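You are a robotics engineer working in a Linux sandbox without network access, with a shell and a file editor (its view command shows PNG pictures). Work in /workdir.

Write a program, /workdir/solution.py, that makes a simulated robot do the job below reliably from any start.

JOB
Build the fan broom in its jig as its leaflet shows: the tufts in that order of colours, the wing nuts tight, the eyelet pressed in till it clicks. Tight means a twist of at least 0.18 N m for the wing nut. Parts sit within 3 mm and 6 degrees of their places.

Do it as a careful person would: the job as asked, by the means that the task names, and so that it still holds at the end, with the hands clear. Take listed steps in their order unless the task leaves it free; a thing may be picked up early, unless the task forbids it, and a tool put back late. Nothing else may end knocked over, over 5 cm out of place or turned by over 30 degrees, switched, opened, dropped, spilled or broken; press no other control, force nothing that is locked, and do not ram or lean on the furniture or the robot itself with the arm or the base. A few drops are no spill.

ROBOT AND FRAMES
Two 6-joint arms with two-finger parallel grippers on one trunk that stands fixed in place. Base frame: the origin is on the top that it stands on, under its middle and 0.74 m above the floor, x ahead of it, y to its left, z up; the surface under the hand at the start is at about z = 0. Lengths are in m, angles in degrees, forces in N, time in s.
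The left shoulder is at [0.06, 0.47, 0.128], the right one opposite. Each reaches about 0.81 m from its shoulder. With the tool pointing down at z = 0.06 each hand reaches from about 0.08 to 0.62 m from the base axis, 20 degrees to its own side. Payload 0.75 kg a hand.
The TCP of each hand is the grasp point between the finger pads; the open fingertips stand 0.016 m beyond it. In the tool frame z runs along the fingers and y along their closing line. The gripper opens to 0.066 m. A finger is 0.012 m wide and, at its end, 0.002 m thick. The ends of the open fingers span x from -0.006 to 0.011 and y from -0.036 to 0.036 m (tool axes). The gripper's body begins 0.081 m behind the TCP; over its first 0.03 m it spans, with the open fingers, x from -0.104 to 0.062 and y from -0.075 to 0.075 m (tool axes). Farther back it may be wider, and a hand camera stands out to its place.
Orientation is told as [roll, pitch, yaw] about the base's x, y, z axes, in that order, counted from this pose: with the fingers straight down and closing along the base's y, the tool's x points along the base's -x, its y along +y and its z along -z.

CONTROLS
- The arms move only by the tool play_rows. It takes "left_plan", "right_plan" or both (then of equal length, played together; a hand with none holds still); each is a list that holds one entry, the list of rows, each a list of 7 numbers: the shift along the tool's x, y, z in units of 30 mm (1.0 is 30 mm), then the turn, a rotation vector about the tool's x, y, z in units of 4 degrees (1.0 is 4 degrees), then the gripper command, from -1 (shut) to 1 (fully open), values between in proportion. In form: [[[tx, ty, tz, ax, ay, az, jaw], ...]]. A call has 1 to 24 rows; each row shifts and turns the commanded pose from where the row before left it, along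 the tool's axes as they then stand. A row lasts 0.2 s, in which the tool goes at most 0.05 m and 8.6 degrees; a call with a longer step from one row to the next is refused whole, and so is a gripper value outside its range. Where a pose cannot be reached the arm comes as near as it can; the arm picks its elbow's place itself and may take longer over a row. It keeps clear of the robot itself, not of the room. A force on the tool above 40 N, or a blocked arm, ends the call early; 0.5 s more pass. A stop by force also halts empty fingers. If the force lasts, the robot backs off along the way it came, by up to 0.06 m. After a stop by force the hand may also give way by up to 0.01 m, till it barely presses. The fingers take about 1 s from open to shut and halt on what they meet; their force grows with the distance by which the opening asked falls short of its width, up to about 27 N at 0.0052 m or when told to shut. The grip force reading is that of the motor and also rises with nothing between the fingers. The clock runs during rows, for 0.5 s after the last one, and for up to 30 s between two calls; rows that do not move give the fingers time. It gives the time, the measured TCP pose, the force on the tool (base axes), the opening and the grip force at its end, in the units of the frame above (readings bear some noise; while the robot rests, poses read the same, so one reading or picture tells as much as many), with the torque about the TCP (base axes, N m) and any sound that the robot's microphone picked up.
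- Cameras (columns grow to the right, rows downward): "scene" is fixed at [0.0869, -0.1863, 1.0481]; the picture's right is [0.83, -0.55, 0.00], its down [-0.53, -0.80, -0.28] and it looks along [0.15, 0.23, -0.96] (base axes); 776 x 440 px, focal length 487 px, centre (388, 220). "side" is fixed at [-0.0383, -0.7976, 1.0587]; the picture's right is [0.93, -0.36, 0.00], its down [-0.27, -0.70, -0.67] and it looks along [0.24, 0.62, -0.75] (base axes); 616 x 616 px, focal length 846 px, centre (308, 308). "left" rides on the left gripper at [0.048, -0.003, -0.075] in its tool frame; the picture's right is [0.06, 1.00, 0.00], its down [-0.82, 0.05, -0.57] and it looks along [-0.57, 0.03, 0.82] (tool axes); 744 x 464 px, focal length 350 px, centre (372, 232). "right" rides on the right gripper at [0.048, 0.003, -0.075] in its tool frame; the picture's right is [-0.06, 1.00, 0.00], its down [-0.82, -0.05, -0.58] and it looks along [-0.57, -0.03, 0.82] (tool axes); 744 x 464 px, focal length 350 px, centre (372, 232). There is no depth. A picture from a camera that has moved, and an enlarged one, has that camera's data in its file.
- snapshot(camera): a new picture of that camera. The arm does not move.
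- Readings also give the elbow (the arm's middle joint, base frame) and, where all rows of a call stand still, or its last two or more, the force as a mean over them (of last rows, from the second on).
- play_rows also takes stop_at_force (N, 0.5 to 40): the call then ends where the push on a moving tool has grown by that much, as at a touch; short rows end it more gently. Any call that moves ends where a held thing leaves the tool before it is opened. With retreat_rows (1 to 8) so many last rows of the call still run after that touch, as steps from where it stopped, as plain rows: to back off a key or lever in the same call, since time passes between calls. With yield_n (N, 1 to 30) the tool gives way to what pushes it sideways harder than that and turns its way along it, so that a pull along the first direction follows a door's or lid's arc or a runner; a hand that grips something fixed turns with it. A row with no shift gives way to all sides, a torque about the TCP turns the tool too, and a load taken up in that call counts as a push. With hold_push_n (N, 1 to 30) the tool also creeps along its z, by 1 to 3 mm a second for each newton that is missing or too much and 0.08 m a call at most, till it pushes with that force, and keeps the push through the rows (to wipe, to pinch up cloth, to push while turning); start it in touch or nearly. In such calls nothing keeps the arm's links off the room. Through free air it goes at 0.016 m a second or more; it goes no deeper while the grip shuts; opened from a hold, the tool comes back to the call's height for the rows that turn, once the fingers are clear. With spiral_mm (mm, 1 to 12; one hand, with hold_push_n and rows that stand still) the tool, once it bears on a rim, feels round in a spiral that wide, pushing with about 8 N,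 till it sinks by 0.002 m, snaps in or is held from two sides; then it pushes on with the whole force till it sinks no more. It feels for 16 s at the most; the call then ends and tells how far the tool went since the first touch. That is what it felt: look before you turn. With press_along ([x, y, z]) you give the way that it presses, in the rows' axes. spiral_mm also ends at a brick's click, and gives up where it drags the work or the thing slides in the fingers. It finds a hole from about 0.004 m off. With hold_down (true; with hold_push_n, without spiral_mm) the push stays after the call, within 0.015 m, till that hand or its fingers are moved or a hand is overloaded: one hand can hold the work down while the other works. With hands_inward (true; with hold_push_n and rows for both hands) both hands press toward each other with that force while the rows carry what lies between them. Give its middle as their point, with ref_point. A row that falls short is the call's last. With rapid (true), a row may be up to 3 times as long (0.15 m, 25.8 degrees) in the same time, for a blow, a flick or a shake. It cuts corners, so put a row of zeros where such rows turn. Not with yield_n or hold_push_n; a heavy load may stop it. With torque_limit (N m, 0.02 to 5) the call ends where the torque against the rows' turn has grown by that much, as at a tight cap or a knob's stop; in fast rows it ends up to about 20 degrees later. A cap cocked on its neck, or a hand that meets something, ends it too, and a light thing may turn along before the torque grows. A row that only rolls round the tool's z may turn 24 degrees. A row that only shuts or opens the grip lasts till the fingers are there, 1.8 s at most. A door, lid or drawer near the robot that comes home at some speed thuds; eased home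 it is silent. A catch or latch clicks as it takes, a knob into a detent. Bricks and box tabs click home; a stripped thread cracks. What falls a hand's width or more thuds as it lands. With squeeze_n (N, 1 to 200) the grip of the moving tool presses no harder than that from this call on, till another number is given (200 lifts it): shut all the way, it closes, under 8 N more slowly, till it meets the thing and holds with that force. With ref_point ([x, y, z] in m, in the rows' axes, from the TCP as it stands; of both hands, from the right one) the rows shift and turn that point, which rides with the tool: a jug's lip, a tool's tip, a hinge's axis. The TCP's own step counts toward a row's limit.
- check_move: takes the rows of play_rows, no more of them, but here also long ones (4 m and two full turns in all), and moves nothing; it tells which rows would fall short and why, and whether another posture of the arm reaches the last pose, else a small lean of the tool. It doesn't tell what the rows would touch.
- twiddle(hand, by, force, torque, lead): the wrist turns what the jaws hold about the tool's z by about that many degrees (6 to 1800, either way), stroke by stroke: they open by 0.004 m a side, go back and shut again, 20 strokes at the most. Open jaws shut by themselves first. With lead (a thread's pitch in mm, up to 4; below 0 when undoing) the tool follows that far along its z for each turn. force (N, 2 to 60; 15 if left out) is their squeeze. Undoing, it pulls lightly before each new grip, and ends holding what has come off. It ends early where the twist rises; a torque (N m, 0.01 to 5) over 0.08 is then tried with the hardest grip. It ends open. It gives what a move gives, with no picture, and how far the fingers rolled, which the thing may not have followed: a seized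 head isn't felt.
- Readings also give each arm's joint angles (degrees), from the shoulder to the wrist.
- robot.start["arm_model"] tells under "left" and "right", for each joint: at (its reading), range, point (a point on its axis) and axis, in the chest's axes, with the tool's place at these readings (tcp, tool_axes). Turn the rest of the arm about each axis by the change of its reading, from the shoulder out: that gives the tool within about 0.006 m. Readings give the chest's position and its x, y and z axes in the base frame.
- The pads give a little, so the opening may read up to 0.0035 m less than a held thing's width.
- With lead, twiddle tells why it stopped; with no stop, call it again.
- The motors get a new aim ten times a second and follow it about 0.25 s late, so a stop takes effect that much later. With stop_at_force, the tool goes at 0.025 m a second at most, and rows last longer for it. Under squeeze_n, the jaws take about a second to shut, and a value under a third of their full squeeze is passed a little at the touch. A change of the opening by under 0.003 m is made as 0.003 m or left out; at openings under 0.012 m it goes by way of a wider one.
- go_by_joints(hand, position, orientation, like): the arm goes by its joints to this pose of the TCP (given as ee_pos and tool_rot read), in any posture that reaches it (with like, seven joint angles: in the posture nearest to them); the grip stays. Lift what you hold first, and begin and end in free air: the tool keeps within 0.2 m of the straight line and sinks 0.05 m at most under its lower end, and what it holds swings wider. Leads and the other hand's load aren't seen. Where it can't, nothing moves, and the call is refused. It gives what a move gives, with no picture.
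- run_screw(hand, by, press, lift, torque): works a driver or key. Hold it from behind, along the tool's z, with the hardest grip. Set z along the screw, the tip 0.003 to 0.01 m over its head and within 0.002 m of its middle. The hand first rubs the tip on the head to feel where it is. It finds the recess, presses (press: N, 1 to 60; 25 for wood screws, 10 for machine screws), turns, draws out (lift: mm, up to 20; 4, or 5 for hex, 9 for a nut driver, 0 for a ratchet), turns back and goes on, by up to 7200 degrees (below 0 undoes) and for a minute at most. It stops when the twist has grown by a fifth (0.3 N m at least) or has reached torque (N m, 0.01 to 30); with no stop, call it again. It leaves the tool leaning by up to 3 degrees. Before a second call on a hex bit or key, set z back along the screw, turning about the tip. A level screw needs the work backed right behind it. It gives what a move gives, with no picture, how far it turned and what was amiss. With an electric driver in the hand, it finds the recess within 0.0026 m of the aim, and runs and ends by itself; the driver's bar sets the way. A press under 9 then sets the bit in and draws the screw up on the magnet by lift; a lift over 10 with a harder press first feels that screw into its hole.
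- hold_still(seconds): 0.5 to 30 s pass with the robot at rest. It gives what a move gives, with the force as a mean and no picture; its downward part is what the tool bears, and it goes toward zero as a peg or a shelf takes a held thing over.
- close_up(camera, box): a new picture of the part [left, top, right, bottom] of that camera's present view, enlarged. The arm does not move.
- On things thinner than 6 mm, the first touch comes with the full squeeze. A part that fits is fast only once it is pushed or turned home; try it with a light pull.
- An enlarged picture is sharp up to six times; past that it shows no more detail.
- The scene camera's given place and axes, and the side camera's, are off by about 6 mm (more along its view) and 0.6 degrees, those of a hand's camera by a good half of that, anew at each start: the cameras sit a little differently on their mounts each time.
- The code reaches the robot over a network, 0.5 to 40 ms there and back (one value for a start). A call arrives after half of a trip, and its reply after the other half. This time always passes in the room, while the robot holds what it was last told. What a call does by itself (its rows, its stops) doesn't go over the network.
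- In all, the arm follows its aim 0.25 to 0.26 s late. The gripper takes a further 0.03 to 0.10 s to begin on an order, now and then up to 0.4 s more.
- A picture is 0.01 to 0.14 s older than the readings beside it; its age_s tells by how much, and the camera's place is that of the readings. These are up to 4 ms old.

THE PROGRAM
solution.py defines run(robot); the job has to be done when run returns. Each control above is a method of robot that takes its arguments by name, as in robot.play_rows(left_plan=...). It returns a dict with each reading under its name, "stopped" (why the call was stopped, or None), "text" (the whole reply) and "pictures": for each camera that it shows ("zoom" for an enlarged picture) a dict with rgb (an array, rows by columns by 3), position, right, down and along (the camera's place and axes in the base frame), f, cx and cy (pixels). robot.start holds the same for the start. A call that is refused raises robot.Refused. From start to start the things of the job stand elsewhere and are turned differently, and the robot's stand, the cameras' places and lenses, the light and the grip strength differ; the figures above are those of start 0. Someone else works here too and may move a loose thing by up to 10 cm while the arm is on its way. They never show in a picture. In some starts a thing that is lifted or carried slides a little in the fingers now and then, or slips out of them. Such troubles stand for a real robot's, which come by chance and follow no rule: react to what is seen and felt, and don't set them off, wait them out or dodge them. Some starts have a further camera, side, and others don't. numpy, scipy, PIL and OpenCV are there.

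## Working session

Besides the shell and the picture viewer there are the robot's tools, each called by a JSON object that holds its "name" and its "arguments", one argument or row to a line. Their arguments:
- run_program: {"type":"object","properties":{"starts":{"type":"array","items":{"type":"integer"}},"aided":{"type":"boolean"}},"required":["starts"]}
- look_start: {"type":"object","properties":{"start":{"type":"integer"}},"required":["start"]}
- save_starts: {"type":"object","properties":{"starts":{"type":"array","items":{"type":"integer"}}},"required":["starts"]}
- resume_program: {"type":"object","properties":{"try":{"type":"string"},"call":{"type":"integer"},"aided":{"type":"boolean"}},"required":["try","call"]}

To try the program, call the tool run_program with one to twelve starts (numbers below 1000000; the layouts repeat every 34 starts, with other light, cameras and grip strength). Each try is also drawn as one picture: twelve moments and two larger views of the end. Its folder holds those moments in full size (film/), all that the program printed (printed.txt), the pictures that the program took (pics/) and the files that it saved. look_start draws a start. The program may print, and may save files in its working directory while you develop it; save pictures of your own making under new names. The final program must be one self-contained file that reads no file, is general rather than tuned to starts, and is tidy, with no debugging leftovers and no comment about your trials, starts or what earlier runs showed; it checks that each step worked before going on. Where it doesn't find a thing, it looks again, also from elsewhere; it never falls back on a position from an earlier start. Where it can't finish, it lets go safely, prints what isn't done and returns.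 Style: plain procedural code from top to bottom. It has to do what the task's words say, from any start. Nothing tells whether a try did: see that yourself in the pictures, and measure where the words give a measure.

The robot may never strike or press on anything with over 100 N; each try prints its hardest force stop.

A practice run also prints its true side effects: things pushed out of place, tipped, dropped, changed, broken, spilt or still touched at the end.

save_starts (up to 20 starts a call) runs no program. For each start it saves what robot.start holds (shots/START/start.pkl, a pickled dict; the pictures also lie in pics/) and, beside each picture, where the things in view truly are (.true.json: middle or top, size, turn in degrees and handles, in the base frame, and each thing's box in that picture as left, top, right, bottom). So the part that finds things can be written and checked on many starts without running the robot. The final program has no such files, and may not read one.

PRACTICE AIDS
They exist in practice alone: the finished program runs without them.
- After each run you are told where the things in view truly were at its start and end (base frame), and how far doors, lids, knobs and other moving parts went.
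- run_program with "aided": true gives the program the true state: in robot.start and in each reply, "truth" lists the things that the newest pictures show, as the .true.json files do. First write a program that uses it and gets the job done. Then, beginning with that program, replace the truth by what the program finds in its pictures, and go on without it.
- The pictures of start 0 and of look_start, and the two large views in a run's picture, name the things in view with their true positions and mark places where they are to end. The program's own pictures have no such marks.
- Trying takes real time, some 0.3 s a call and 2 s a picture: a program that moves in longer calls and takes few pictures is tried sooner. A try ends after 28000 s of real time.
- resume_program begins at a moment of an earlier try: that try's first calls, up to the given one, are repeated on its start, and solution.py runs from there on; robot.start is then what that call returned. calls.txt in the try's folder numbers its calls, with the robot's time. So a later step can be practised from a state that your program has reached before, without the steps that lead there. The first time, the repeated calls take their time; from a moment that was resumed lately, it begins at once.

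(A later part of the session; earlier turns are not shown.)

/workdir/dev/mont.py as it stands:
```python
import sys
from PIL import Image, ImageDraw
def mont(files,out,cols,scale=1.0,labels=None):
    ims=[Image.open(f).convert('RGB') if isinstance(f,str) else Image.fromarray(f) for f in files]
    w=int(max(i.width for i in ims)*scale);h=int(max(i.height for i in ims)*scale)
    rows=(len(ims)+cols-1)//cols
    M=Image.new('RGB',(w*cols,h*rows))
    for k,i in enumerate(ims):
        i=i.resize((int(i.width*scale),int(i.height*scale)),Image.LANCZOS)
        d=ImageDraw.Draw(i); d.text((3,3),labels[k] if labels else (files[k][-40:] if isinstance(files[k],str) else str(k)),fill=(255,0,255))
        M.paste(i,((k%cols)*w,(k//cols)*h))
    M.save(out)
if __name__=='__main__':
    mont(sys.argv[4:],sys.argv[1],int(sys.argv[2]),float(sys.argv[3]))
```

```bash
cd /workdir; cat src/i_finish.py dev/hook.py dev/build.py
```

```text
# ---------------------------------------------------------------- tightening the nuts and pressing the eyelet home

NUT_START, NUT_HOME = 51., 45.3
FORK, FORK_OPEN = 22., 50.
STROKE_END = 110.


def wrist_angle(hand):
    return SIGN[hand] * ARM[hand]['q'][5]


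def over(hand, point, leaning):
    """The tool with the middle of its axis at a point, leaning towards its shoulder, the wrist at its middle."""
    return shift(*point) @ pointing(bearing(hand, point), -leaning)


def working_lean(point):
    """The hand that reaches a point most nearly from straight above, and how far it has to lean."""
    for leaning in range(0, 31, 2):
        for hand in sorted(HANDS, key=lambda hand: norm(point[:2] - shoulder(hand)[:2])):
            q = joints_for(hand, over(hand, point, leaning) @ shift(z=-TIP[2] - 30))
            if q is not None and q[2] > 40:
                return hand, leaning
    raise Trouble('no hand reaches a nut from above')


def look_at_nut(hand, part, stud):
    """The nut's pose on its stud as the hand's camera has it, and its height over the jig."""
    jig = look_at_seat(hand, stud, ROOM['jig'])
    pic = close_look(hand, part, jig @ stud @ shift(z=NUT_HOME + 3), 12)
    fits = [fit_part(pic, part, jig @ stud @ flat(0, 0, yaw, z), 1.5) for z in (NUT_START, NUT_HOME) for yaw in range(0, 180, 20)]
    pose, share = max(fits, key=lambda fit: fit[1])
    if share < .4:
        forget(part, 'was not seen on its stud')
    part['pose'] = ROOM['jig'] @ inv(jig) @ pose
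    return pose, (inv(jig) @ pose)[2, 3]


def feels_tight(hand, centre):
    """Turn slowly, with both fingers on the wings, till the twist is reached twice at the same place."""
    stops = []
    while len(stops) < 5:
        roll(hand, -12)
        settle(hand, centre @ turn('z', wrist_angle(hand) - SIGN[hand] * joints_for(hand, centre)[5]) @ shift(-2.5), .8, 3)
        if 'torque' not in (roll(hand, min(50, STROKE_END + 55 - wrist_angle(hand)), 2.1, torque_limit=.27) or ''):
            return False
        stops.append(wrist_angle(hand))
        if len(stops) > 1 and abs(stops[-1] - stops[-2]) < 6:
            return True
    return False


def tighten(part):
    """Spin a nut down with the fingers as a fork beside its wings, and make it tight; tells whether it is."""
    stud = shift(*part['seat'][:2, 3])
    hand, leaning = working_lean(apply(ROOM['jig'] @ stud, (0, 0, 53)))
    height = 60 + leaning / 10
    take_turn(hand)
    ARM[hand]['jaw'] = FULL_OPEN
    travel(hand, over(hand, apply(ROOM['jig'] @ stud, (0, 0, height)), leaning) @ shift(z=7 - TIP[2] - 30))
    pose, foot = look_at_nut(hand, part, stud)
    centre = over(hand, apply(pose, (0, 0, height - foot)), leaning) @ shift(z=7 - TIP[2])

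    def rolled(angle):
        return centre @ turn('z', angle - SIGN[hand] * joints_for(hand, centre)[5])

    along = wrap(heading(inv(rolled(0)) @ pose) + 10, 180) - 10
    ARM[hand]['jaw'] = FORK_OPEN
    slide(hand, rolled(along) @ shift(z=-30))
    go(hand, rolled(along), 6, .7)
    tight = False
    for stroke in range(24):
        jaws(hand, FORK)
        if ARM[hand]['width'] > FORK + 3:
            jaws(hand, FORK_OPEN)
            roll(hand, -60 if wrist_angle(hand) > -100 else 60)
            continue
        gentle = stroke > 2 * (foot - NUT_HOME) - 4
        stop = roll(hand, STROKE_END - wrist_angle(hand), 9 if gentle else 20, torque_limit=.1)
        tight = 'torque' in (stop or '') and feels_tight(hand, centre)
        roll(hand, -20)
        jaws(hand, FORK_OPEN)
        if tight:
            break
        roll(hand, -180 if wrist_angle(hand) > 15 else -1)
        if stop:
            settle(hand, rolled(wrist_angle(hand)), .8, 3)
    back_off(hand, FORK_OPEN)
    return look_at_nut(hand, part, stud)[1] < NUT_HOME + 1.8 and tight


def press_home(part):
    """Press on the eyelet's head with the fingertips till it clicks; tells whether it did."""
    if 'snap' in ROOM['heard'] or 'click' in ROOM['heard']:
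        return True
    hand, leaning = working_lean(apply(part['pose'], (0, 0, 21)))
    arm, touching = ARM[hand], shift(-TIP[0], 0, -TIP[2])
    take_turn(hand)
    arm['jaw'] = FULL_OPEN
    travel(hand, over(hand, apply(part['pose'], (0, 0, 21)), leaning) @ touching @ shift(z=-25))
    pose, share = fit_part(close_look(hand, part, part['pose'], 8), part, part['pose'], 2)
    if share < .35:
        forget(part, 'was not seen in its hole')
    top = over(hand, apply(pose, (0, 0, 21)), leaning) @ touching
    jaws(hand, 14)
    go(hand, top @ shift(z=-2), 8, .6)
    call('play_rows', **{hand + '_plan': [[[0., 0., 0., 0., 0., 0., arm['jaw'] / 33 - 1]] * 14]}, hold_push_n=30)
    resync(hand)
    for depth in (14, 18, 23):
        if 'snap' not in ROOM['heard'] and 'click' not in ROOM['heard']:
            play(hand, [arm['sent'] @ shift(z=depth)], depth / 3)
            resync(hand)
    back_off(hand, 14)
    return 'snap' in ROOM['heard'] or 'click' in ROOM['heard']


# ---------------------------------------------------------------- the job

TUFTS = ((0, BLUE), (-1, YELLOW), (1, YELLOW), (-2, RED), (2, RED), (-3, GREEN), (3, GREEN))


def list_parts():
    """The parts in the leaflet's order, each with its seat in the jig."""
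    parts = [make_part('tuft', colour, turn('z', -slot * SLOT_PITCH) @ shift(0, SLOT_END + .2, 27)) for slot, colour in TUFTS]
    parts.append(make_part('clamp', seat=shift(z=FAN_TOP)))
    parts += [make_part(kind, seat=shift(*stud, z)) for kind, z in (('washer', CLAMP_TOP), ('nut', NUT_START)) for stud in STUDS]
    return parts + [make_part('eyelet', seat=shift(*EYE_HOLE, 19.5))]


def fit_in(part):
    """Seat a part if it does not sit yet, and make it fast if it needs that; tells whether it is finished."""
    if not part['done']:
        ROOM['heard'] = ''
        if not bring(part):
            return False
    return {'nut': tighten, 'eyelet': press_home}.get(part['kind'], bool)(part)


def keep_trying(step, part, tries):
    """Repeat a step till it has worked; gives None, or why it did not."""
    reason = f'the {name(part)} did not go into place'
    for _ in range(tries):
        try:
            recover()
            if step(part):
                return None
        except Trouble as trouble:
            reason = str(trouble)
    return reason


def build():
    """Do the steps in order; gives None, or what is not done and why."""
    search(PARTS)
    for part in PARTS:
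        if is_in_the_way(part):
            keep_trying(lambda part: bring(part, aside=True), part, 5)
    for number, part in enumerate(PARTS):
        reason = keep_trying(fit_in, part, 14)
        if reason:
            return ', '.join(name(part) for part in PARTS[number:]) + f' ({reason})'
    return None


def run(robot):
    PARTS[:] = list_parts()
    try:
        set_up(robot)
        undone = build()
    except Trouble as trouble:
        undone = f'the broom ({trouble})'
    for step in (recover, lambda: park('left'), lambda: park('right')):
        try:
            step()
        except Trouble as trouble:
            print(f'While clearing the hands: {trouble}.')
    print(f'Not done: {undone}.' if undone else 'The broom is built.')

# ================= DEV HOOKS =================
import pickle as _pk, time as _time, sys as _sys, os as _os, re as _re
LOG=[]; CALLS=[]; _T0=_time.time()
np.set_printoptions(precision=2,suppress=True,linewidth=200)
_call=call
def call(control,**a):
    moment(); t=_time.time(); reply=_call(control,**a)
    ROOM['after']={h:(ARM[h]['sent'],ARM[h]['jaw']) for h in HANDS}
    ROOM['t']=reply.get('t',ROOM.get('t',0)); ROOM['reply']=reply
    if 'truth' in reply: ROOM['truth']=reply['truth']
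    CALLS.append((control,_time.time()-t,{h:(ARM[h]['q'].copy(),inverse(h,ARM[h]['sent'])) for h in HANDS},[k[:-5] for k in a if k.endswith('_plan')],reply.get('stopped'),{h:reply.get(h+'_contact_force',[0]*3)+reply.get(h+'_ft_torque',[0]*3) for h in HANDS},_stack()))
    if reply.get('stopped'): say('STOP',reply['stopped'][:110],_stack()[:3])
    for l in reply.get('text','').splitlines():
        if l.startswith('heard'): say(l)
    return reply
_LOGF=open('log.txt','w')
def say(*a): print('[%d t%.0f p%d]'%(len(CALLS),ROOM.get('t',0),len(LOG)),*a,flush=True,file=_LOGF)
def _stack():
    f=_sys._getframe(2); tag=[]
    while f and len(tag)<7:
        if f.f_code.co_name not in('traced','_run') and f.f_code.co_name[0]!='<': tag.append(f.f_code.co_name)
        f=f.f_back
    return tag
_prepare=prepare
def prepare(camera,raw):
    pic=_prepare(camera,raw); r=dict(raw); r['rgb']=cv2.imencode('.png',np.asarray(raw['rgb']))[1]
    LOG.append(dict(camera=camera,raw=r,pose=pic['pose'],gains=CAMERA[camera]['gains'],stack=_stack(),call=len(CALLS),truth=ROOM.get('truth'),
        arm={k:v for k,v in ARM[camera].items() if k!='part'} if camera in HANDS else None,jig=ROOM.get('jig'),fits=[]))
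    pic['log']=LOG[-1]
    return pic
_fit=fit_model
def fit_model(model,pic,guess,doubt,reaches,frame=None,edges=outline,play=()):
    pics=[pic]; out=_fit(model,pic,guess,doubt,reaches,frame,edges,play); fr=guess if frame is None else frame
    name=next(((p['kind'],p['colour']) for p in PARTS if p['model']['planes'] is model.get('planes')),('jig',None)); who=_stack()
    for pic in pics:
        if 'log' in pic: pic['log']['fits'].append(dict(name=name,who=who[:2],guess=guess,pose=out[0],share=out[1],points=model['points']))
    if 'set_up' not in who and 'look_at_nut' not in who[:2] and 'track' not in who: say('  fit',who[who[0]=='fit_part'],name[0],'%.2f'%out[1],out[2],untwist(inv(fr)@out[0]@inv(guess)@fr).round(1),*([out[4].round(1)] if len(play) else []))
    return out
def trace(name,show):
    f=globals().get(name)
    if f is None: return
    def traced(*a,**k):
        t=_time.process_time()
        try: out=f(*a,**k)
        except Trouble as e: say(name,'TROUBLE',e); raise
        s=show(out,*a,**k)
        if s is not None: say(name,*s,*(['cpu %.1f'%(_time.process_time()-t)] if _time.process_time()-t>2 else []))
        return out
    globals()[name]=traced
def where(p): return None if p['pose'] is None else (middle_of(p).round().astype(int).tolist(),round(heading(p['pose'])),round(lean(p['pose'])))
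trace('spot_metal',lambda o,pic,part,point,r:(part['kind'],'%.2f'%o[0],point.round()) if o[0]>.3 else None)
trace('scan',lambda o,cam,cells:(cam,'missing',[p['kind'] for p in PARTS if p['pose'] is None]))
trace('search',lambda o,parts,near=None:(o,[(p['kind'],where(p)) for p in parts]))
def _tt(part):
    w={'clamp':'bar'}.get(part['kind'],name(part).replace(' tuft',''))
    T=[t for t in ROOM.get('truth') or [] if w in t['name']]; m=(ROOM['jig']@part['seat'])[:2,3]
    T=sorted(T,key=lambda t:norm(np.array(t['centre'][:2])*1000-m))[:1]
    return [(np.round(np.array(t['centre'])*1000).astype(int).tolist(),t['yaw'],t['tilt'],t.get('foot_top_z')) for t in T]
trace('plan',lambda o,part,seats,aside=False:('=====',name(part),where(part),o[0],'seat' if o[4] else 'rest %s'%o[3][:2,3].round(),'w%d/%d'%(o[1]['width'],o[1]['opening']),'lean %d,%d'%(lean(o[2]@o[1]['pose']),lean(o[3]@o[1]['pose'])),'cost %.0f'%ROOM.get('plan cost',0)))
trace('pick',lambda o,hand,part,hold:(o,'width %.1f'%ARM[hand]['width']))
trace('find_again',lambda o,hand,part:(where(part),))
def _rt(hand,v): return apply(turn('z',-bearing(hand,tool(hand)[:3,3])),v).round(1)
trace('sink',lambda o,hand,goal,drop:(' ',round(drop,1),_rt(hand,held_off(hand,goal)[:3])))
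trace('lower',lambda o,hand,goal:(_rt(hand,held_off(hand,goal)[:3]),untwist(inv(goal)@tool(hand)@ARM[hand]['held'])[3:].round(1)))
trace('look_at_seat',lambda o,hand,seat,guess,play=1.:('over entry %.1f'%(held_off(hand,o@seat)[2]-SEATING[ARM[hand]['part']['kind']][0]),_rt(hand,held_off(hand,o@seat)[:3])[:2]) if play<1 else None)
trace('try_seat',lambda o,hand,seat,aim:(bool(o),aim))
trace('find_mark',lambda o,hand,jig:(o[:2,3].round(1),))
trace('check_seat',lambda o,hand,part,seat,jig:(o,untwist(inv(ROOM['jig']@seat)@part['pose']).round(1),_tt(part)))
trace('look_at_nut',lambda o,hand,part,stud:('foot %.1f'%o[1],'yaw %.0f'%heading(o[0]),_tt(part)))
trace('roll',lambda o,hand,angle,step=24.,**k:('%.0f'%angle,k,'at %.1f'%wrist_angle(hand),'w %.1f'%ARM[hand]['width'],ROOM['reply'][hand+'_contact_force']) if k else None)
def _held(hand):
    part=ARM[hand]['part']; p=tool(hand)@ARM[hand]['held']; w={'clamp':'bar'}.get(part['kind'],name(part).replace(' tuft',''))
    c=apply(p,{'tuft':(0,83.5,0),'clamp':(0,86,4.5),'eyelet':(0,0,10.5)}.get(part['kind'],MIDDLE[part['kind']]))
    T=sorted([t for t in ROOM.get('truth') or [] if w in t['name']],key=lambda t:norm(np.array(t['centre'])*1000-c))[:1]
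    tl=np.degrees(np.arcsin(abs(p[2,1]))) if part['kind']=='tuft' else lean(p)
    return [('err',(c-np.array(t['centre'])*1000).round().astype(int).tolist(),'tilt %.0f/%d'%(tl,t['tilt'])) for t in T]
_lih=look_in_hand
def look_in_hand(hand):
    old=ARM[hand]['held']; _lih(hand); pin=shift(TIP[0],0,TIP[2]-ARM[hand]['hold']['depth']); d=untwist(inv(pin)@ARM[hand]['held']@inv(old)@pin)
    say('held',_stack()[:1],d[[0,2,4]].round(1),'SLID' if max(abs(d[0]),abs(d[2]),abs(d[4])/3)>2.2 else '','%.2f/%d'%(max(f['share'] for f in LOG[-1]['fits']),len(LOG[-1]['fits'])),_held(hand))
for _n in('tighten','press_home','feels_tight','put_aside','put_down','insert','bring','look_in_hand','travel'): trace(_n,(lambda o,*a,**k:(o,)) if _n in('tighten','press_home','feels_tight','put_aside') else lambda o,*a,**k:None)
MOMENTS={}
def moment():
    arms={h:dict(ARM[h]) for h in HANDS}
    for h,(s,j) in ROOM.get('after',{}).items(): arms[h].update(sent=s,jaw=j)
    idx={h:[i for i,p in enumerate(PARTS) if p is arms[h].get('part')] for h in HANDS}
    MOMENTS['%.2f'%ROOM.get('t',0)]=(arms,{k:v for k,v in ROOM.items() if k not in('robot','reply','truth')},[dict(p) for p in PARTS],len(CALLS),idx,{c:dict(v) for c,v in CAMERA.items()})
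def dump():
    moment(); _pk.dump(MOMENTS,open('moments.pkl','wb'))
    _pk.dump(LOG,open('log.pkl','wb')); _pk.dump(CALLS,open('calls.pkl','wb'))
    _pk.dump((ARM,{k:v for k,v in ROOM.items() if k not in('robot','reply')},CAMERA,PARTS),open('state.pkl','wb'))
    say('real %.0f s, in calls %.0f s'%(_time.time()-_T0,sum(c[1] for c in CALLS)))
START=int((_re.findall(r'start(\d+)',_os.getcwd()) or [-1])[-1])
def tell_truth(word):
    J=[t for t in ROOM.get('truth') or [] if word in t['name']]
    h=ROOM.get('near'); J=[t for t in J if h is None or norm(np.array(t['centre'][:2])*1000-h)<40]
    say('TRUTH',[(t['name'][:6],t['centre'],t['yaw'],t['tilt'],t['foot_top_z']) for t in J])
def restore(robot,run=None):
    if not robot.start.get('t',0)>0: return False
    import glob
    for f in sorted(glob.glob('/workdir/runs/%s_start%d/moments.pkl'%('%03d'%run if run else '*',START)))[::-1]:
        M=_pk.load(open(f,'rb')); k=min(M,key=lambda k:abs(float(k)-robot.start['t']))
        if abs(float(k)-robot.start['t'])<.45: break
    else: raise Exception('no moment %s'%robot.start['t'])
    a,r,p,n,idx,cams=M[k]
    ARM.update(a); ROOM.update(r,robot=robot,reply=robot.start); PARTS[:]=p; CALLS[:]=[('x',0,None,[],None)]*n; CAMERA.update(cams)
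    for q in PARTS: q.update({k:v for k,v in make_part(q['kind'],q['colour']).items() if k in('solids','model','pieces')})
    for h in HANDS: ARM[h]['part']=PARTS[idx[h][0]] if idx[h] else None
    for q,n in zip(PARTS,list_parts()): q['seat']=n['seat']
    ROOM['play']=np.r_[ROOM.get('play',[]),np.zeros(6)][:6]; rebuild_jig(); lay_out_room()
    say('restored from',f); return True

class Cap(BaseException): pass
_fit_in=fit_in; _TRIES={}
def fit_in(part):
    k=id(part); _TRIES[k]=_TRIES.get(k,0)+1
    if _TRIES[k]>CAP_TRIES+2*(part['kind']=='nut') or _time.time()-_T0>CAP_REAL: say('CAP TROUBLE capped'); raise Cap()
    return _fit_in(part)
CAP_TRIES,CAP_REAL=5,3000
import sys,glob
# usage: build.py final | build.py dev | build.py EXPFILE
src=''.join(open(f).read() for f in sorted(glob.glob('/workdir/src/[a-z]_*.py')))
a=sys.argv[1]
if a!='final':
    src+=open('/workdir/dev/hook.py').read()
    if a!='dev': src+=open(a).read()
    src+='''
_run=run
def run(robot):
    try: _run(robot)
    except Cap: print('capped')
    finally: dump()
'''
open('/workdir/solution.py','w').write(src.rstrip('\n')+'\n')
compile(src,'solution.py','exec'); print('built',src.count('\n'),'lines')
```

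```bash
cd /workdir; ls runs | tail -12; python3 dev/sum.py 39 5 | tail -30; cat dev/seg.sh; cat dev/sum.py | head -50
```

```text
036_start2
036_start3
037_start3
038_start2
039_start11
039_start14
039_start17
039_start2
039_start29
039_start3
039_start5
039_start8
== 5 S BL@24+ YL@37+ YL@50+ RL@63+ RL@76+ GL@89+ GL@102+ cR@115{a pose is out of reach} cR@118{a pose is out of reach}{right arm was stopped: stopped in row 5 (r}S cR@122{a pose is out of reach}{right arm was stopped: stopped in row 5 (r}S cR@126{a pose is out of reach} cR@129{a pose is out of reach}{capped} real 496 s
#!/bin/bash
# seg.sh RUN START P0 P1 [grep -v pattern]
awk -v a=$3 -v b=$4 '{p=$3; gsub(/[^0-9]/,"",p); if (p+0>=a && p+0<=b) print}' /workdir/runs/$(printf %03d $1)_start$2/log.txt | grep -v -E "${5:-spot_metal|fit recognise}" | sed -E 's/ t[0-9]+ p/ p/; s/ +/ /g' | cut -c1-${W:-170}
import sys,re,glob
# compact story of a run: sum.py RUN [STARTS...]  (env FROM=kind)
run=int(sys.argv[1]); starts=sys.argv[2:] or sorted((re.search(r'start(\d+)',d).group(1) for d in glob.glob('/workdir/runs/%03d_*'%run)),key=int)
for s in starts:
    out=[]; cur=None
    for l in open('/workdir/runs/%03d_start%s/log.txt'%(run,s)):
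        m=re.match(r'\[(\d+) t(\d+) p(\d+)\] (.*)',l)
        if not m: continue
        n,t,p,x=m.groups()
        if x.startswith('plan ====='):
            k=re.match(r'plan ===== (.*?) \(.*\) (left|right) (seat|rest)',x); c=re.search(r'cost (\d+)',x).group(1)
            nm=k.group(1); nm=nm[0].upper() if 'tuft' in nm else nm[0]
            out.append(' %s%s%s@%s'%(nm,k.group(2)[0] if k.group(3)=='rest' else k.group(2)[0].upper(),'(%s)'%c if int(c)>12 else '',p)); last=''
        elif 'TROUBLE' in x:
            r=x.split('TROUBLE')[1].strip()[:46].replace('the ','')
            if not out or out[-1]!='{%s}'%r: out.append('{%s}'%r)
        elif x.startswith('check_seat'): out.append('+' if 'True' in x[:16] else '-')
        elif x.startswith('try_seat False'): out.append('x')
        elif 'SLID' in x: out.append('~')
        elif x.startswith('pick False'): out.append('?')
        elif x.startswith('tighten'): out.append('T' if 'True' in x else 't!')
        elif x.startswith('press_home'): out.append('P' if 'True' in x else 'p!')
        elif x.startswith('search'): out.append('S' if 'True' in x[:12] else 's!')
        elif x.startswith('heard'): out.append('<%s>'%x[7:12])
        elif x.startswith('STOP') and 'torque' not in x and 'held thing' not in x: out.append('[%s]'%x.split(':')[1][:25])
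        elif x.startswith('real'): out.append(' '+x.split(',')[0])
    print('==',s,''.join(out)[:int(__import__('os').environ.get('MAX',900))])
```

```bash
cd /workdir; cat dev/lib.py | head -120; cat dev/show.py dev/plan.py dev/sub.py
```

```text
import glob,sys,pickle,time,os
sys.path.insert(0,'/workdir/dev')
for _f in sorted(glob.glob('/workdir/src/[a-y]_*.py')): exec(compile(open(_f).read(),_f,'exec'))
from mont import mont
from truth import truth
np.set_printoptions(precision=2,suppress=True,linewidth=200)
def start(s): return pickle.load(open(f'/workdir/shots/{s}/start.pkl','rb'))
def u8(a): return np.clip(a,0,255).astype(np.uint8)
def overlay(pic,model,pose,s=2,im=None,col=(0,255,0),edges=None):
    if im is None: im=cv2.resize(u8(pic['rgb']),None,fx=s,fy=s,interpolation=cv2.INTER_CUBIC)
    P=model['points'][(edges or outline)(model,pic,pose)[0]]
    for u,v in project(pic,P,pose)[0]: cv2.circle(im,(int(u*s*16)-8,int(v*s*16)-8),16,col,-1,cv2.LINE_AA,4)
    return im
def true_jig(s):
    T=truth(s); w=[t for t in T if t['name']=='broom stock']
    c=w[0]['centre'] if w else {14:(.335,-.075),19:(.335,-.025)}[s]
    return flat(c[0]*1000,c[1]*1000-15,0)
def rundir(n): return glob.glob(f'/workdir/runs/{n:03d}_*')[0] if isinstance(n,int) else '/workdir/runs/%03d_start%d'%n
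def loadlog(n):
    L=pickle.load(open(rundir(n)+'/log.pkl','rb'))
    for l in L: l['raw']['rgb']=cv2.imdecode(l['raw']['rgb'],1)
    return L
def loadstate(n):
    a,r,c,p=pickle.load(open(rundir(n)+'/state.pkl','rb')); ARM.update(a); ROOM.update(r); CAMERA.update(c); PARTS[:]=p
    for q in PARTS: q.update({k:v for k,v in make_part(q['kind'],q['colour']).items() if k in('solids','model','pieces')})
    ROOM['model']=make_model(jig_solids(),3)
def repic(l):
    if l['arm']: ARM[l['camera']].update(l['arm'])
    CAMERA.setdefault(l['camera'],dict(pose=l['pose']))['gains']=l['gains']
    pic=prepare(l['camera'],l['raw']); pic['pose']=l['pose']
    return pic
COLS=dict(red=RED,yellow=YELLOW,green=GREEN,blue=BLUE)
def tpose(t):
    n=t['name'].split()[-1]; x,y,z=np.array(t['centre'])*1000; a=t['yaw']
    if n=='nut': return flat(x,y,a,7)@turn('x',90)@shift(z=-10) if t['tilt']>45 else flat(x,y,a,z-10)
    if n=='washer': return flat(x,y,0,12)
    if n=='eyelet': return flat(x,y,0,0)
    if n=='bar': return flat(x,y,a+90)@shift(0,-86)
    return flat(x,y,a+90,7)@shift(0,-83.5)
def true_parts(s):
    out=[]
    for t in truth(s%34):
        n=t['name'].split()[-1]
        if n in('nut','washer','eyelet','bar','tuft'):
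            p=dict(_PT.setdefault((n,t['name']),None) or make_part({'bar':'clamp'}.get(n,n),COLS.get(t['name'].split()[0]))); _PT[n,t['name']]=dict(p); p['pose']=tpose(t); out.append(p)
    return out
_PT={}
def say(*a): print(*a)
def scatter(series,w=300,h=240,title='',lim=None):
    im=np.full((h,w,3),255,np.uint8); X=np.concatenate([s[0] for s in series]); Y=np.concatenate([s[1] for s in series])
    x0,x1,y0,y1=lim or (X.min(),X.max()+1e-9,Y.min(),Y.max()+1e-9)
    f=lambda x,y:(int(8+(x-x0)/(x1-x0)*(w-16)),int(h-8-(y-y0)/(y1-y0)*(h-16)))
    cv2.line(im,f(x0,0),f(x1,0),(200,200,200)); cv2.line(im,f(0,y0),f(0,y1),(200,200,200))
    for (xs,ys),c in zip(series,[(220,0,0),(0,150,0),(0,0,220),(0,0,0),(200,120,0),(150,0,150)]*5):
        for x,y in zip(xs,ys): cv2.circle(im,f(x,y),2,c,-1)
    cv2.putText(im,title+' x%.2f..%.2f y%.2f..%.2f'%(x0,x1,y0,y1),(2,10),0,.35,(0,0,0)); cv2.rectangle(im,(0,0),(w-1,h-1),(0,0,0))
    return im
_MOM={}
def at_moment(run,l):
    if run not in _MOM: _MOM[run]=list(pickle.load(open(rundir(run)+'/moments.pkl','rb')).values())
    a,r,p,n,idx,cams=min(_MOM[run],key=lambda m:abs(m[3]-l['call']+.6))
    ROOM.update(r); PARTS[:]=[dict(q) for q in p]; ARM.update({h:dict(v) for h,v in a.items()})
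    for h in HANDS: ARM[h]['part']=PARTS[idx[h][0]] if idx[h] else None
# usage: show.py RUN START idx idx ...  -> viz/show.png : logged pictures with best fit overlays
from lib import *
run=(int(sys.argv[1]),int(sys.argv[2])); loadstate(run); L=loadlog(run); ims=[]
mods={(p['kind'],p['colour']):make_part(p['kind'],p['colour'])['model'] for p in PARTS}
cols=int(os.environ.get('COLS',3)); S=float(os.environ.get('S',.7)); RAW=os.environ.get('RAW')
for i in map(int,sys.argv[3:]):
    l=L[i]; at_moment(run,l); pic=repic(l); im=u8(pic['rgb']).copy()
    if l['fits'] and not RAW:
        f=max(l['fits'],key=lambda f:f['share'])
        m=mods.get(f['name']) or dict(ROOM['model'])
        im=overlay(pic,m,l['fits'][0]['guess'],1,im,(255,0,255)); im=overlay(pic,m,f['pose'],1,im)
    im=cv2.resize(im,None,fx=S,fy=S,interpolation=cv2.INTER_AREA if S<1 else cv2.INTER_CUBIC)
    cv2.putText(im,'%d %s %s'%(i,[s for s in l['stack'] if s not in('take','take_close','close_look')][:1],['%.2f'%f['share'] for f in l['fits']][:3]),(3,14),0,.5,(255,255,0),1); ims.append(im)
h=max(i.shape[0] for i in ims); w=max(i.shape[1] for i in ims)
out=np.zeros((h*((len(ims)+cols-1)//cols),w*min(cols,len(ims)),3),np.uint8)
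for k,im in enumerate(ims): out[k//cols*h:k//cols*h+im.shape[0],k%cols*w:k%cols*w+im.shape[1]]=im
cv2.imwrite('/workdir/viz/show.png',out[...,::-1])
exec(open('/workdir/dev/lib.py').read())
JM=make_model(jig_solids(),3)
ORDER=((0,BLUE),(-1,YELLOW),(1,YELLOW),(-2,RED),(2,RED),(-3,GREEN),(3,GREEN))
LF=pickle.load(open('/workdir/dev/leaflets.pkl','rb'))
def offline(s):
    ROOM.update(jig=true_jig(s),leaflet=LF[s] if LF[s] is not None else shift(170,95),views=[],model=JM); lay_out_room()
    for hand in HANDS: ARM[hand].update(offsets=np.zeros(6),jaw=66.,width=66.,load=np.zeros((0,4)),part=None)
    T=sorted(true_parts(s),key=lambda p:p['pose'][0,3]); PARTS[:]=[]
    steps=[('tuft',c,turn('z',-12*slot)@shift(0,95,27),.5) for slot,c in ORDER]+[('clamp',None,shift(z=FAN_TOP),1.5)]+[('washer',None,shift(*st,CLAMP_TOP),5.5) for st in STUDS]+[('nut',None,shift(*st,51),0) for st in STUDS]+[('eyelet',None,shift(*EYE_HOLE,19.5),0)]
    for k,c,seat,rel in steps:
        i=[i for i,p in enumerate(T) if (p['kind'],p['colour'])==(k,c)][0]; p=T.pop(i); p.update(seat=seat,rel=rel); PARTS.append(p)
def sim(part,aside=False):
    out=''; kind=part['kind']
    for k in range(1 if aside else 4):
        t=time.time()
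        try: hand,hold,st,goal,final=plan(part,[ROOM['jig']@shift(z=part['rel'])@part['seat']@turn('z',a) for a in range(0,360,15 if kind in METAL else 360)],aside)
        except Trouble as e: return out+'FAIL(%s)%s%s'%(str(e)[:7],kind,where(part))
        c=ROOM['plan cost']; out+='%s%s%.0f'%('' if k else kind[0]+':',hand[0].upper() if final else hand[0],c)+('(%d,%d)'%(lean(st@hold['pose']),lean(goal@hold['pose'])) if c>22 else '')+('[%.0fs]'%(time.time()-t) if time.time()-t>15 else '')+('*' if hold['cost']>2.9 else '')
        if final: break
        part['pose']=flat(*goal[:2,3],heading(goal)) if kind=='nut' and lean(goal)<25 else goal
    if not aside: part['pose']=ROOM['jig']@part['seat']; part['done']=True
    return out if aside or c>7 or k>(kind=='nut') or hold['cost']>2.9 or (kind=='nut' and '(' in out) else '.'
def where(p): return middle_of(p)[:2].round().astype(int).tolist()
if __name__=='__main__':
  for s in map(int,sys.argv[1:]):
    offline(s); o=[sim(p,True) for p in PARTS if is_in_the_way(p)]+['|']+[sim(p) for p in PARTS]
    print(s,' '.join(o),flush=True)
def sub(f,a,b,n=1):
    f='/workdir/'+f; s=open(f).read(); assert s.count(a)>=1,(f,a); open(f,'w').write(s.replace(a,b) if n==0 else s.replace(a,b,n))
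def redef(f,name,text):
    import re
    f='/workdir/'+f; s=open(f).read(); m=re.search(r'^def %s\(.*?(?=^\S|\Z)'%name,s,re.S|re.M); assert m,name
    body=m.group(0); tail=body[len(body.rstrip('\n')):]
    open(f,'w').write(s[:m.start()]+(text.strip('\n')+tail if text.strip() else '')+s[m.end():])
```

```bash
cd /workdir; dev/seg.sh 39 5 112 126 'spot_metal|fit recognise|sink'; grep -h "STOP" runs/039_start5/log.txt | head
```

```text
[340 p112] held ['try_seat'] [-0.5 -0. 0.9] 0.94/1 [('err', [-1, -9, 0], 'tilt 2/11')]
[341 p113] fit look_at_seat jig 0.82 155 [-0.3 -0.3 -0.1 -0. 0.1 -0. ] [-0.6 0.7 0.1 0. 0. 0. ]
[341 p113] look_at_seat over entry -4.7 [-0.2 3.8]
[346 p113] lower [ 0.9 -0.1 0.5] [-0. -0.3 -0.1]
[347 p113] try_seat True (-0.2, 0)
[351 p114] fit look_at_seat jig 0.80 561 [-0.1 0.1 -0.4 -0.2 -0.1 0. ] [-0.3 0.5 0.1 0. 0. 0. ]
[352 p115] fit fit_coloured tuft 0.72 51 [ 2.3 4.9 0. -0. 0. -4.2]
[352 p115] check_seat True [-1.5 -1.6 0.1 -0. 0. -2.2] [([491, 53, 27], -127.0, 0, [0.02, 0.034])]
[352 p115] plan ===== clamp ([231, -270, 4], 85, 0) right seat w56/66 lean 11,11 cost 3
[356 p116] fit fit_coloured clamp 0.86 121 [ 0. 0.9 0. -0.1 -0.2 -1.3]
[356 p116] find_again ([232, -270, 4], 84, 0)
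[360 p117] fit pick clamp 0.83 120 [-0.2 -0.2 0.3 0.1 -0.1 0. ]
[369 p118] held ['pick'] [-0.5 -0.1 0. ] 0.76/1 [('err', [-6, -6, 1], 'tilt 1/1')]
[369 p118] pick True width 55.4
[369 p118] travel TROUBLE a pose is out of reach
[369 p118] try_seat TROUBLE a pose is out of reach
[369 p118] insert TROUBLE a pose is out of reach
[369 p118] bring TROUBLE a pose is out of reach
[375 p118] put_aside None
[375 p118] plan ===== clamp ([234, -268, 5], 84, 1) right seat w56/66 lean 12,11 cost 3
[377 p119] fit fit_coloured clamp 0.87 125 [ 1.4 1.5 -1. -0. -0.1 -1.1]
[377 p119] find_again ([234, -268, 4], 84, 0)
[379 p120] fit pick clamp 0.82 117 [ 0.1 0.3 0.4 0. -0.2 -0.1]
[388 p121] held ['pick'] [ 0.3 0.3 -0.2] 0.77/1 [('err', [-5, -6, 0], 'tilt 1/1')]
[388 p121] pick True width 55.4
[388 p121] travel TROUBLE a pose is out of reach
[388 p121] try_seat TROUBLE a pose is out of reach
[388 p121] insert TROUBLE a pose is out of reach
[388 p121] bring TROUBLE a pose is out of reach
[390 p121] STOP stopped in row 5 (right hand): the held thing left the tool; the commanded pose is now the measured one ['play', 'glide', 'travel']
[391 p121] travel TROUBLE the right arm was stopped: stopped in row 5 (right hand): the held thing left the tool; the commanded pose is now the measured one
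[391 p121] put_aside TROUBLE the right arm was stopped: stopped in row 5 (right hand): the held thing left the tool; the commanded pose is now the measured one
[394 p122] scan right missing []
[394 p122] search True [('clamp', ([239, -267, 4], 85, 0))]
[394 p122] plan ===== clamp ([239, -267, 4], 85, 0) right seat w56/66 lean 11,11 cost 3
[396 p123] fit fit_coloured clamp 0.82 119 [ 0.6 -2. 0.1 0. -0.1 0.7]
[396 p123] find_again ([240, -263, 4], 81, 0)
[400 p124] fit pick clamp 0.87 124 [ 0.1 -0.1 0.3 0. -0.2 -0.1]
[409 p125] held ['pick'] [ 0.3 0. -0.3] 0.79/1 [('err', [-6, -6, 0], 'tilt 1/1')]
[409 p125] pick True width 55.4
[409 p125] travel TROUBLE a pose is out of reach
[409 p125] try_seat TROUBLE a pose is out of reach
[409 p125] insert TROUBLE a pose is out of reach
[409 p125] bring TROUBLE a pose is out of reach
[411 p125] STOP stopped in row 5 (right hand): the held thing left the tool; the commanded pose is now the measured one ['play', 'glide', 'travel']
[412 p125] travel TROUBLE the right arm was stopped: stopped in row 5 (right hand): the held thing left the tool; the commanded pose is now the measured one
[412 p125] put_aside TROUBLE the right arm was stopped: stopped in row 5 (right hand): the held thing left the tool; the commanded pose is now the measured one
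[415 p126] scan right missing []
[415 p126] search True [('clamp', ([241, -257, 4], 80, 0))]
[415 p126] plan ===== clamp ([241, -257, 4], 80, 0) right seat w56/66 lean 11,11 cost 3
[390 t389 p121] STOP stopped in row 5 (right hand): the held thing left the tool; the commanded pose is now the measured one ['play', 'glide', 'travel']
[411 t409 p125] STOP stopped in row 5 (right hand): the held thing left the tool; the commanded pose is now the measured one ['play', 'glide', 'travel']
```

```bash
cd /workdir; grep -h " held " runs/039_start*/log.txt | grep -v "^$" | awk '{for(i=1;i<=NF;i++) if ($i ~ /^[01]\.[0-9][0-9]\/[0-9]+$/) {split($i,a,"/"); if (a[1]<0.62) print}}' | sed -E 's/ +/ /g' | cut -c1-150 | head -60; grep -h " held " runs/039_start*/log.txt | wc -l
```

```text
[555 t532 p180] held ['pick'] [-0. 0. 0.] 0.27/30 [('err', [-7, -3, -1], 'tilt 90/91')]
[557 t537 p181] held ['put_down'] [ 0. 0. -0.] 0.32/30 [('err', [-7, -4, -1], 'tilt 90/91')]
[596 t644 p189] held ['try_seat'] [-0. -0. -0.] 0.31/30 [('err', [2, -4, 0], 'tilt 1/26')]
[895 t1052 p287] held ['pick'] [0. 0. 0.] 0.19/30 [('err', [2, 9, 3], 'tilt 90/91')]
[897 t1057 p288] held ['put_down'] [-0. -0. -0.] 0.25/30 [('err', [-3, 11, 4], 'tilt 89/91')]
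[516 t478 p169] held ['try_seat'] [-0. 0. -0.] 0.27/30 [('err', [-2, 2, 0], 'tilt 2/56')]
456
```

```bash
cd /workdir/dev; cat calls.py; python3 calls.py 39 5 366 393 right; sed -n '386,394p' ../runs/039_start5/calls.txt | cut -c1-400
```

```text
exec(open('/workdir/dev/lib.py').read())
run=(int(sys.argv[1]),int(sys.argv[2])); a,b=int(sys.argv[3]),int(sys.argv[4]); h=sys.argv[5]
loadstate(run); C=pickle.load(open(rundir(run)+'/calls.pkl','rb')); off=ARM[h]['offsets']
p0=apply(forward(h,C[a][2][h][0]+off),TIP); r=p0-shoulder(h); r[2]=0; r/=norm(r); B=np.array([r,np.cross((0,0,1),r),(0,0,1)])
for i in range(a,b):
    c=C[i]
    if not c[3] and c[0]!='go_by_joints': continue
    q,s=c[2][h]; print(i+1,c[6][2:5],'rtz',(B@(apply(forward(h,q+off),TIP)-p0)).round(1),'cmd-read',(s-q).round(2),'F',(B@c[5][h][:3]).round())
print(q.round())
367 ['pick', 'bring', 'fit_in'] rtz [0. 0. 0.] cmd-read [-0.22 -0.56 -0.38  0.11  0.21 -0.44] F [1. 0. 1.]
368 ['slide', 'pick', 'bring'] rtz [ 2.1 -0.2 22.4] cmd-read [-0.15 -1.15 -0.96  0.03  0.65 -0.23] F [ 2.  0. -8.]
370 ['recover', 'keep_trying', 'build'] rtz [ 2.2 -0.2 22.6] cmd-read [-0.15 -1.14 -0.92  0.04  0.61 -0.25] F [ 1.  1. -7.]
371 ['travel', 'put_aside', 'recover'] rtz [ 0.5  1.3 14.8] cmd-read [-0.11 -0.26 -0.24 -0.18  0.11  0.12] F [0. 0. 3.]
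372 ['slide', 'put_aside', 'recover'] rtz [1.8 0.5 0.2] cmd-read [-0.16 -0.27 -0.12 -0.01  0.26  0.09] F [ 1. -0.  5.]
373 ['back_off', 'put_aside', 'recover'] rtz [ 1.1  0.5 -0.2] cmd-read [-0.11 -0.39 -0.07 -0.04  0.03  0.17] F [-2. -1.  1.]
374 ['back_off', 'put_aside', 'recover'] rtz [-5.8 -6.4 47.9] cmd-read [ 0.04 -0.83 -0.8   0.15  0.03 -0.08] F [ 1. -1. -5.]
375 ['back_off', 'put_aside', 'recover'] rtz [-5.7 -6.5 48.1] cmd-read [ 0.06 -0.82 -0.77  0.16 -0.02 -0.07] F [ 2.  0. -7.]
376 ['travel', 'pick', 'bring'] rtz [-7.2 -6.8 45.8] cmd-read [ 0.33  0.19 -0.34  0.07 -0.05  0.22] F [-0.  0.  4.]
378 ['slide', 'go', 'pick'] rtz [-1.4 -2.8 19.5] cmd-read [ 0.13 -0.4   0.01  0.24 -0.21 -0.18] F [-1. -0.  3.]
380 ['pick', 'bring', 'fit_in'] rtz [-1.  -2.6 19.4] cmd-read [ 0.07 -0.42 -0.02  0.21 -0.03 -0.1 ] F [-1. -2.  3.]
381 ['slide', 'pick', 'bring'] rtz [ 3.1 -0.8  4.3] cmd-read [ 0.13 -0.25  0.11  0.24 -0.16  0.1 ] F [ 0. -0.  4.]
382 ['settle', 'pick', 'bring'] rtz [3.8 0.2 1. ] cmd-read [ 0.05 -0.36  0.13  0.07 -0.12  0.24] F [ 0. -1.  3.]
383 ['settle', 'pick', 'bring'] rtz [ 2.8 -0.   2.8] cmd-read [-0.41 -1.01 -0.27  0.41  0.45 -0.79] F [ 8. -1. -2.]
384 ['settle', 'pick', 'bring'] rtz [2.2 1.4 0.7] cmd-read [-0.36 -0.12 -0.9  -0.14  0.48 -0.2 ] F [-4. -0.  3.]
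385 ['settle', 'pick', 'bring'] rtz [2.1 1.3 0.4] cmd-read [-0.44 -0.16 -0.83 -0.24  0.57 -0.31] F [-6.  1.  2.]
386 ['pick', 'bring', 'fit_in'] rtz [2.8 0.6 0.1] cmd-read [-0.36 -0.46 -0.55 -0.06  0.4  -0.18] F [-4.  0.  1.]
387 ['slide', 'pick', 'bring'] rtz [ 6.3  0.8 22.3] cmd-read [-0.42 -1.43 -0.7   0.35  0.72 -0.74] F [ 0. -0. -7.]
389 ['recover', 'keep_trying', 'build'] rtz [ 6.8  1.3 23.3] cmd-read [-0.52 -1.32 -0.6   0.34  0.59 -0.86] F [ 1. -1. -7.]
390 ['travel', 'put_aside', 'recover'] rtz [ 4.   1.9 38.9] cmd-read [-0.4   3.26  2.09  1.74 -5.7  -2.31] F [-4.  0. -2.]
391 ['glide', 'travel', 'put_aside'] rtz [ 4.1  1.8 39.3] cmd-read [-0.43  3.33  2.12  1.86 -5.74 -2.35] F [ 3. -0. -4.]
392 ['recover', 'keep_trying', 'build'] rtz [ 4.3  1.8 39.5] cmd-read [ 0.03 -0.89 -0.52  0.01 -0.03  0.09] F [ 2.  0. -4.]
393 ['travel', 'sweep', 'cameras'] rtz [-60.1 -76.7 157.3] cmd-read [ 0.01 -0.57 -0.77 -0.13  0.08  0.09] F [ 1. -0. -4.]
[ 30. -27. 126.   2.  77. -87.]
386 383.9 s play_rows
387 385.0 s play_rows
388 385.0 s snapshot
389 385.8 s play_rows
390 388.8 s play_rows
391 389.5 s go_by_joints
392 390.2 s play_rows
393 392.6 s play_rows
394 392.6 s snapshot
```

```bash
cd /workdir; MAX=1200 python3 dev/sum.py 39 | sed -E 's/.* GL@[0-9]+[+-] c/ c/'
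```

```text
 cR@113{a pose is out of reach} cR@116{a pose is out of reach} cR@119{a pose is out of reach} cR@122{a pose is out of reach} cR@125{a pose is out of reach}{capped} real 490 s
== 3 S BL@25+ YL@38+ YL@51+ RL@64+ RL@77+ GL@90+ GL@103~+ cR@116+ wR@130+ wR@144+ wR@158{washer was not seen in its seat}S{no hold on washer is within reach}{capped} real 609 s
 cR@115{a pose is out of reach} cR@118{a pose is out of reach}{right arm was stopped: stopped in row 5 (r}S cR@122{a pose is out of reach}{right arm was stopped: stopped in row 5 (r}S cR@126{a pose is out of reach} cR@129{a pose is out of reach}{capped} real 496 s
== 8 S BL@22+ YL@35+ YL@48+ RL@61+ RL@74+ GL@87+ GL@100- GR@113+ cR@126+ wR@140+ wR@154+ wR@168~+ nr(16)@182{fingers missed nut} nr(16)@184{nut was not where it had been seen}S nr(16)@200{nut was not where it had been seen}S{no hold on nut is within reach}{capped} real 824 s
== 11 S nl(21)@27 BL@32+ YL@45+ YL@58+ RL@71+ RL@84+ GL@97+ GR@110+ cR@123+ wR@137+ wR@151+ wR@165~x{washer was not seen in its seat}S{no hold on washer is within reach}{capped} real 705 s
 cR@121+ wR@135+ wR@149+ wR@163+ nr(108)@177{nut was not where it had been seen}S nr(17)@213{nut was not where it had been seen}S{no hold on nut is within reach}{capped} real 857 s
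== 17 S Gl@25 BL@30+ YL@43+ YR@56+ RL@69+ RL@82x+ GL@103+ GR@116+ cR@129+ wR@143- wR@157? wr(109)@158 wr(101)@163 wr(101)@168{capped} real 607 s
 cr@145 cL@150+ wR@164~+ wR@178+ wR@192+ nL@206+T nr(107)@224{nut was gone when hand came down}S nr(22)@247? nr(23)@248{nut was not where it had been seen}S nr(109)@260{nut was gone when hand came down}S nr(110)@273{nut was gone when hand came down}S nr(110)@284 nr(16)@289<thud,><thud>{right arm was stopped: stopped in row 14 (}{capped} real 1325 s
```

```bash
cd /workdir; dev/seg.sh 39 8 180 216 'spot_metal|sink|scan'; echo; dev/seg.sh 39 14 175 230 'spot_metal|sink|scan|fit recog'
```

```text
[571 p180] fit look_at_seat jig 0.48 64 [ 1.7 1.4 -0.3 0.2 0.1 0.6] [-0.3 -0.1 0.4 -0.6 0.5 0.1]
[571 p180] look_at_seat over entry -6.0 [-2.2 -0.9]
[572 p180] lower [-0.2 0.1 -1.6] [-0.1 -0. 0.4]
[572 p180] try_seat True (-0.2, 0) cpu 4.6
[576 p181] fit look_at_seat jig 0.84 182 [-1.4 -2.3 0.2 0.3 -0.1 -0.9] [-0.5 -1.1 0.5 -0.8 0.4 -0. ]
[577 p182] fit check_seat washer 0.65 132 [ 0.7 -0.1 0.8 -0. -0.2 -0.1]
[577 p182] check_seat True [ 0.6 -0.4 0.8 -0.1 -0.1 -0.1] [([254, -62, 44], -64.0, 0, [0.043, 0.046])]
[577 p182] plan ===== nut ([202, -224, 7], -87, 90) right rest [ 530. -510.] w36/50 lean 34,45 cost 16 cpu 6.5
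[579 p183] fit recognise nut 0.83 153 [-0.2 0.1 -0.3 -0.2 0.4 3.2]
[579 p183] find_again ([202, -225, 7], 93, 90)
[587 p184] fit pick nut 0.92 220 [ 0.2 -0.2 -0.3 -0.3 0.3 -0.1]
[597 p184] pick TROUBLE the fingers missed the nut
[597 p184] bring TROUBLE the fingers missed the nut
[597 p184] plan ===== nut ([202, -225, 7], 93, 90) right rest [ 530. -510.] w36/50 lean 34,45 cost 16 cpu 6.4
[599 p185] fit recognise nut 0.32 57 [ 1.5 2.6 -2.1 0.1 -0.8 4.3]
[599 p185] find_again TROUBLE the nut was not where it had been seen
[599 p185] pick TROUBLE the nut was not where it had been seen
[599 p185] bring TROUBLE the nut was not where it had been seen
[602 p187] fit recognise nut 0.30 52 [ 0.8 -0.1 0.1 0.8 0. 4.4]
[603 p188] fit recognise nut 0.32 52 [-0.2 -0.1 0. 0.7 -0.7 -0.3]
[604 p189] fit recognise nut 0.28 48 [ 0.3 -0.6 1.4 -0.9 -0.6 0.6]
[608 p192] fit recognise nut 0.41 74 [ 0.7 0.2 -2.1 0.7 -1.4 -1.5]
[615 p198] fit recognise nut 0.32 60 [ 0.8 -0.2 0.5 0.3 0.7 -3.1]
[618 p200] fit recognise nut 0.85 92 [-0.5 0.1 -0.9 0. -0.3 -4. ]
[618 p200] search True [('nut', ([216, -205, 7], -104, 90))] cpu 16.1
[618 p200] plan ===== nut ([216, -205, 7], -104, 90) right rest [ 530. -510.] w36/50 lean 34,45 cost 16 cpu 6.1
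[621 p201] fit recognise nut 0.38 70 [ 1. -0.9 -2.1 0.3 -0.5 -3.3]
[621 p201] find_again TROUBLE the nut was not where it had been seen
[621 p201] pick TROUBLE the nut was not where it had been seen
[621 p201] bring TROUBLE the nut was not where it had been seen
[624 p203] fit recognise nut 0.41 71 [-0.7 -0.4 -0.9 0.2 -0.3 -1.4]
[625 p204] fit recognise nut 0.39 57 [-0.5 0. 1.3 0.2 0.1 -0.9]
[630 p208] fit recognise nut 0.46 43 [ 0.9 2. -0.8 0.7 -0.9 1.2]
[636 p213] fit recognise nut 0.87 94 [-0.5 0.1 -0.9 0. -0.4 -3.9]
[638 p215] fit recognise nut 0.41 35 [-0.8 0.4 -0. -0.1 -0.1 3.5]
[639 p216] fit recognise nut 0.54 68 [ 0.2 0. 0. -0.1 -0.3 -2.1]

[534 p175] fit look_at_seat jig 0.72 180 [-0.4 -0.4 -0.1 -0. -0.2 0.2] [-0.1 0. 0.6 0.1 -0.3 0.4]
[534 p175] look_at_seat over entry -5.4 [-0.3 0.1]
[535 p175] lower [ 0. -0.1 -0.4] [-0.1 0. 0. ]
[535 p175] try_seat True (-0.2, 0) cpu 2.4
[539 p176] fit look_at_seat jig 0.93 383 [-0. -1. 0.1 -0.1 0.1 0.3] [-0.4 0.4 0.1 0.2 0.3 0.3]
[540 p177] fit check_seat washer 0.72 147 [ 0.3 0.9 0.8 -0. -0.2 -0.1]
[540 p177] check_seat True [-0.2 0.9 0.8 0.1 -0.2 -0.1] [([253, -14, 44], -141.0, 0, [0.043, 0.046])]
[540 p177] plan ===== nut ([338, -228, 7], 136, 90) right rest [ 461. -471.] w12/30 lean 0,0 cost 108 cpu 2.0
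[542 p178] find_again ([337, -228, 7], -44, 90)
[546 p179] fit pick nut 0.93 180 [-0.1 0.2 -0. -0.1 -0. 0. ]
[555 p180] held ['pick'] [-0. 0. 0.] 0.27/30 [('err', [-7, -3, -1], 'tilt 90/91')]
[555 p180] pick True width 10.5 cpu 4.0
[557 p181] held ['put_down'] [ 0. 0. -0.] 0.32/30 [('err', [-7, -4, -1], 'tilt 90/91')]
[563 p182] find_again TROUBLE the nut was not where it had been seen
[563 p182] put_down TROUBLE the nut was not where it had been seen
[563 p182] bring TROUBLE the nut was not where it had been seen
[598 p213] search True [('nut', ([586, -343, 7], -62, 90))] cpu 58.0
[598 p213] plan ===== nut ([586, -343, 7], -62, 90) right rest [ 110. -186.] w36/50 lean 40,39 cost 17 cpu 4.8
[600 p214] find_again TROUBLE the nut was not where it had been seen
[600 p214] pick TROUBLE the nut was not where it had been seen
[600 p214] bring TROUBLE the nut was not where it had been seen
```

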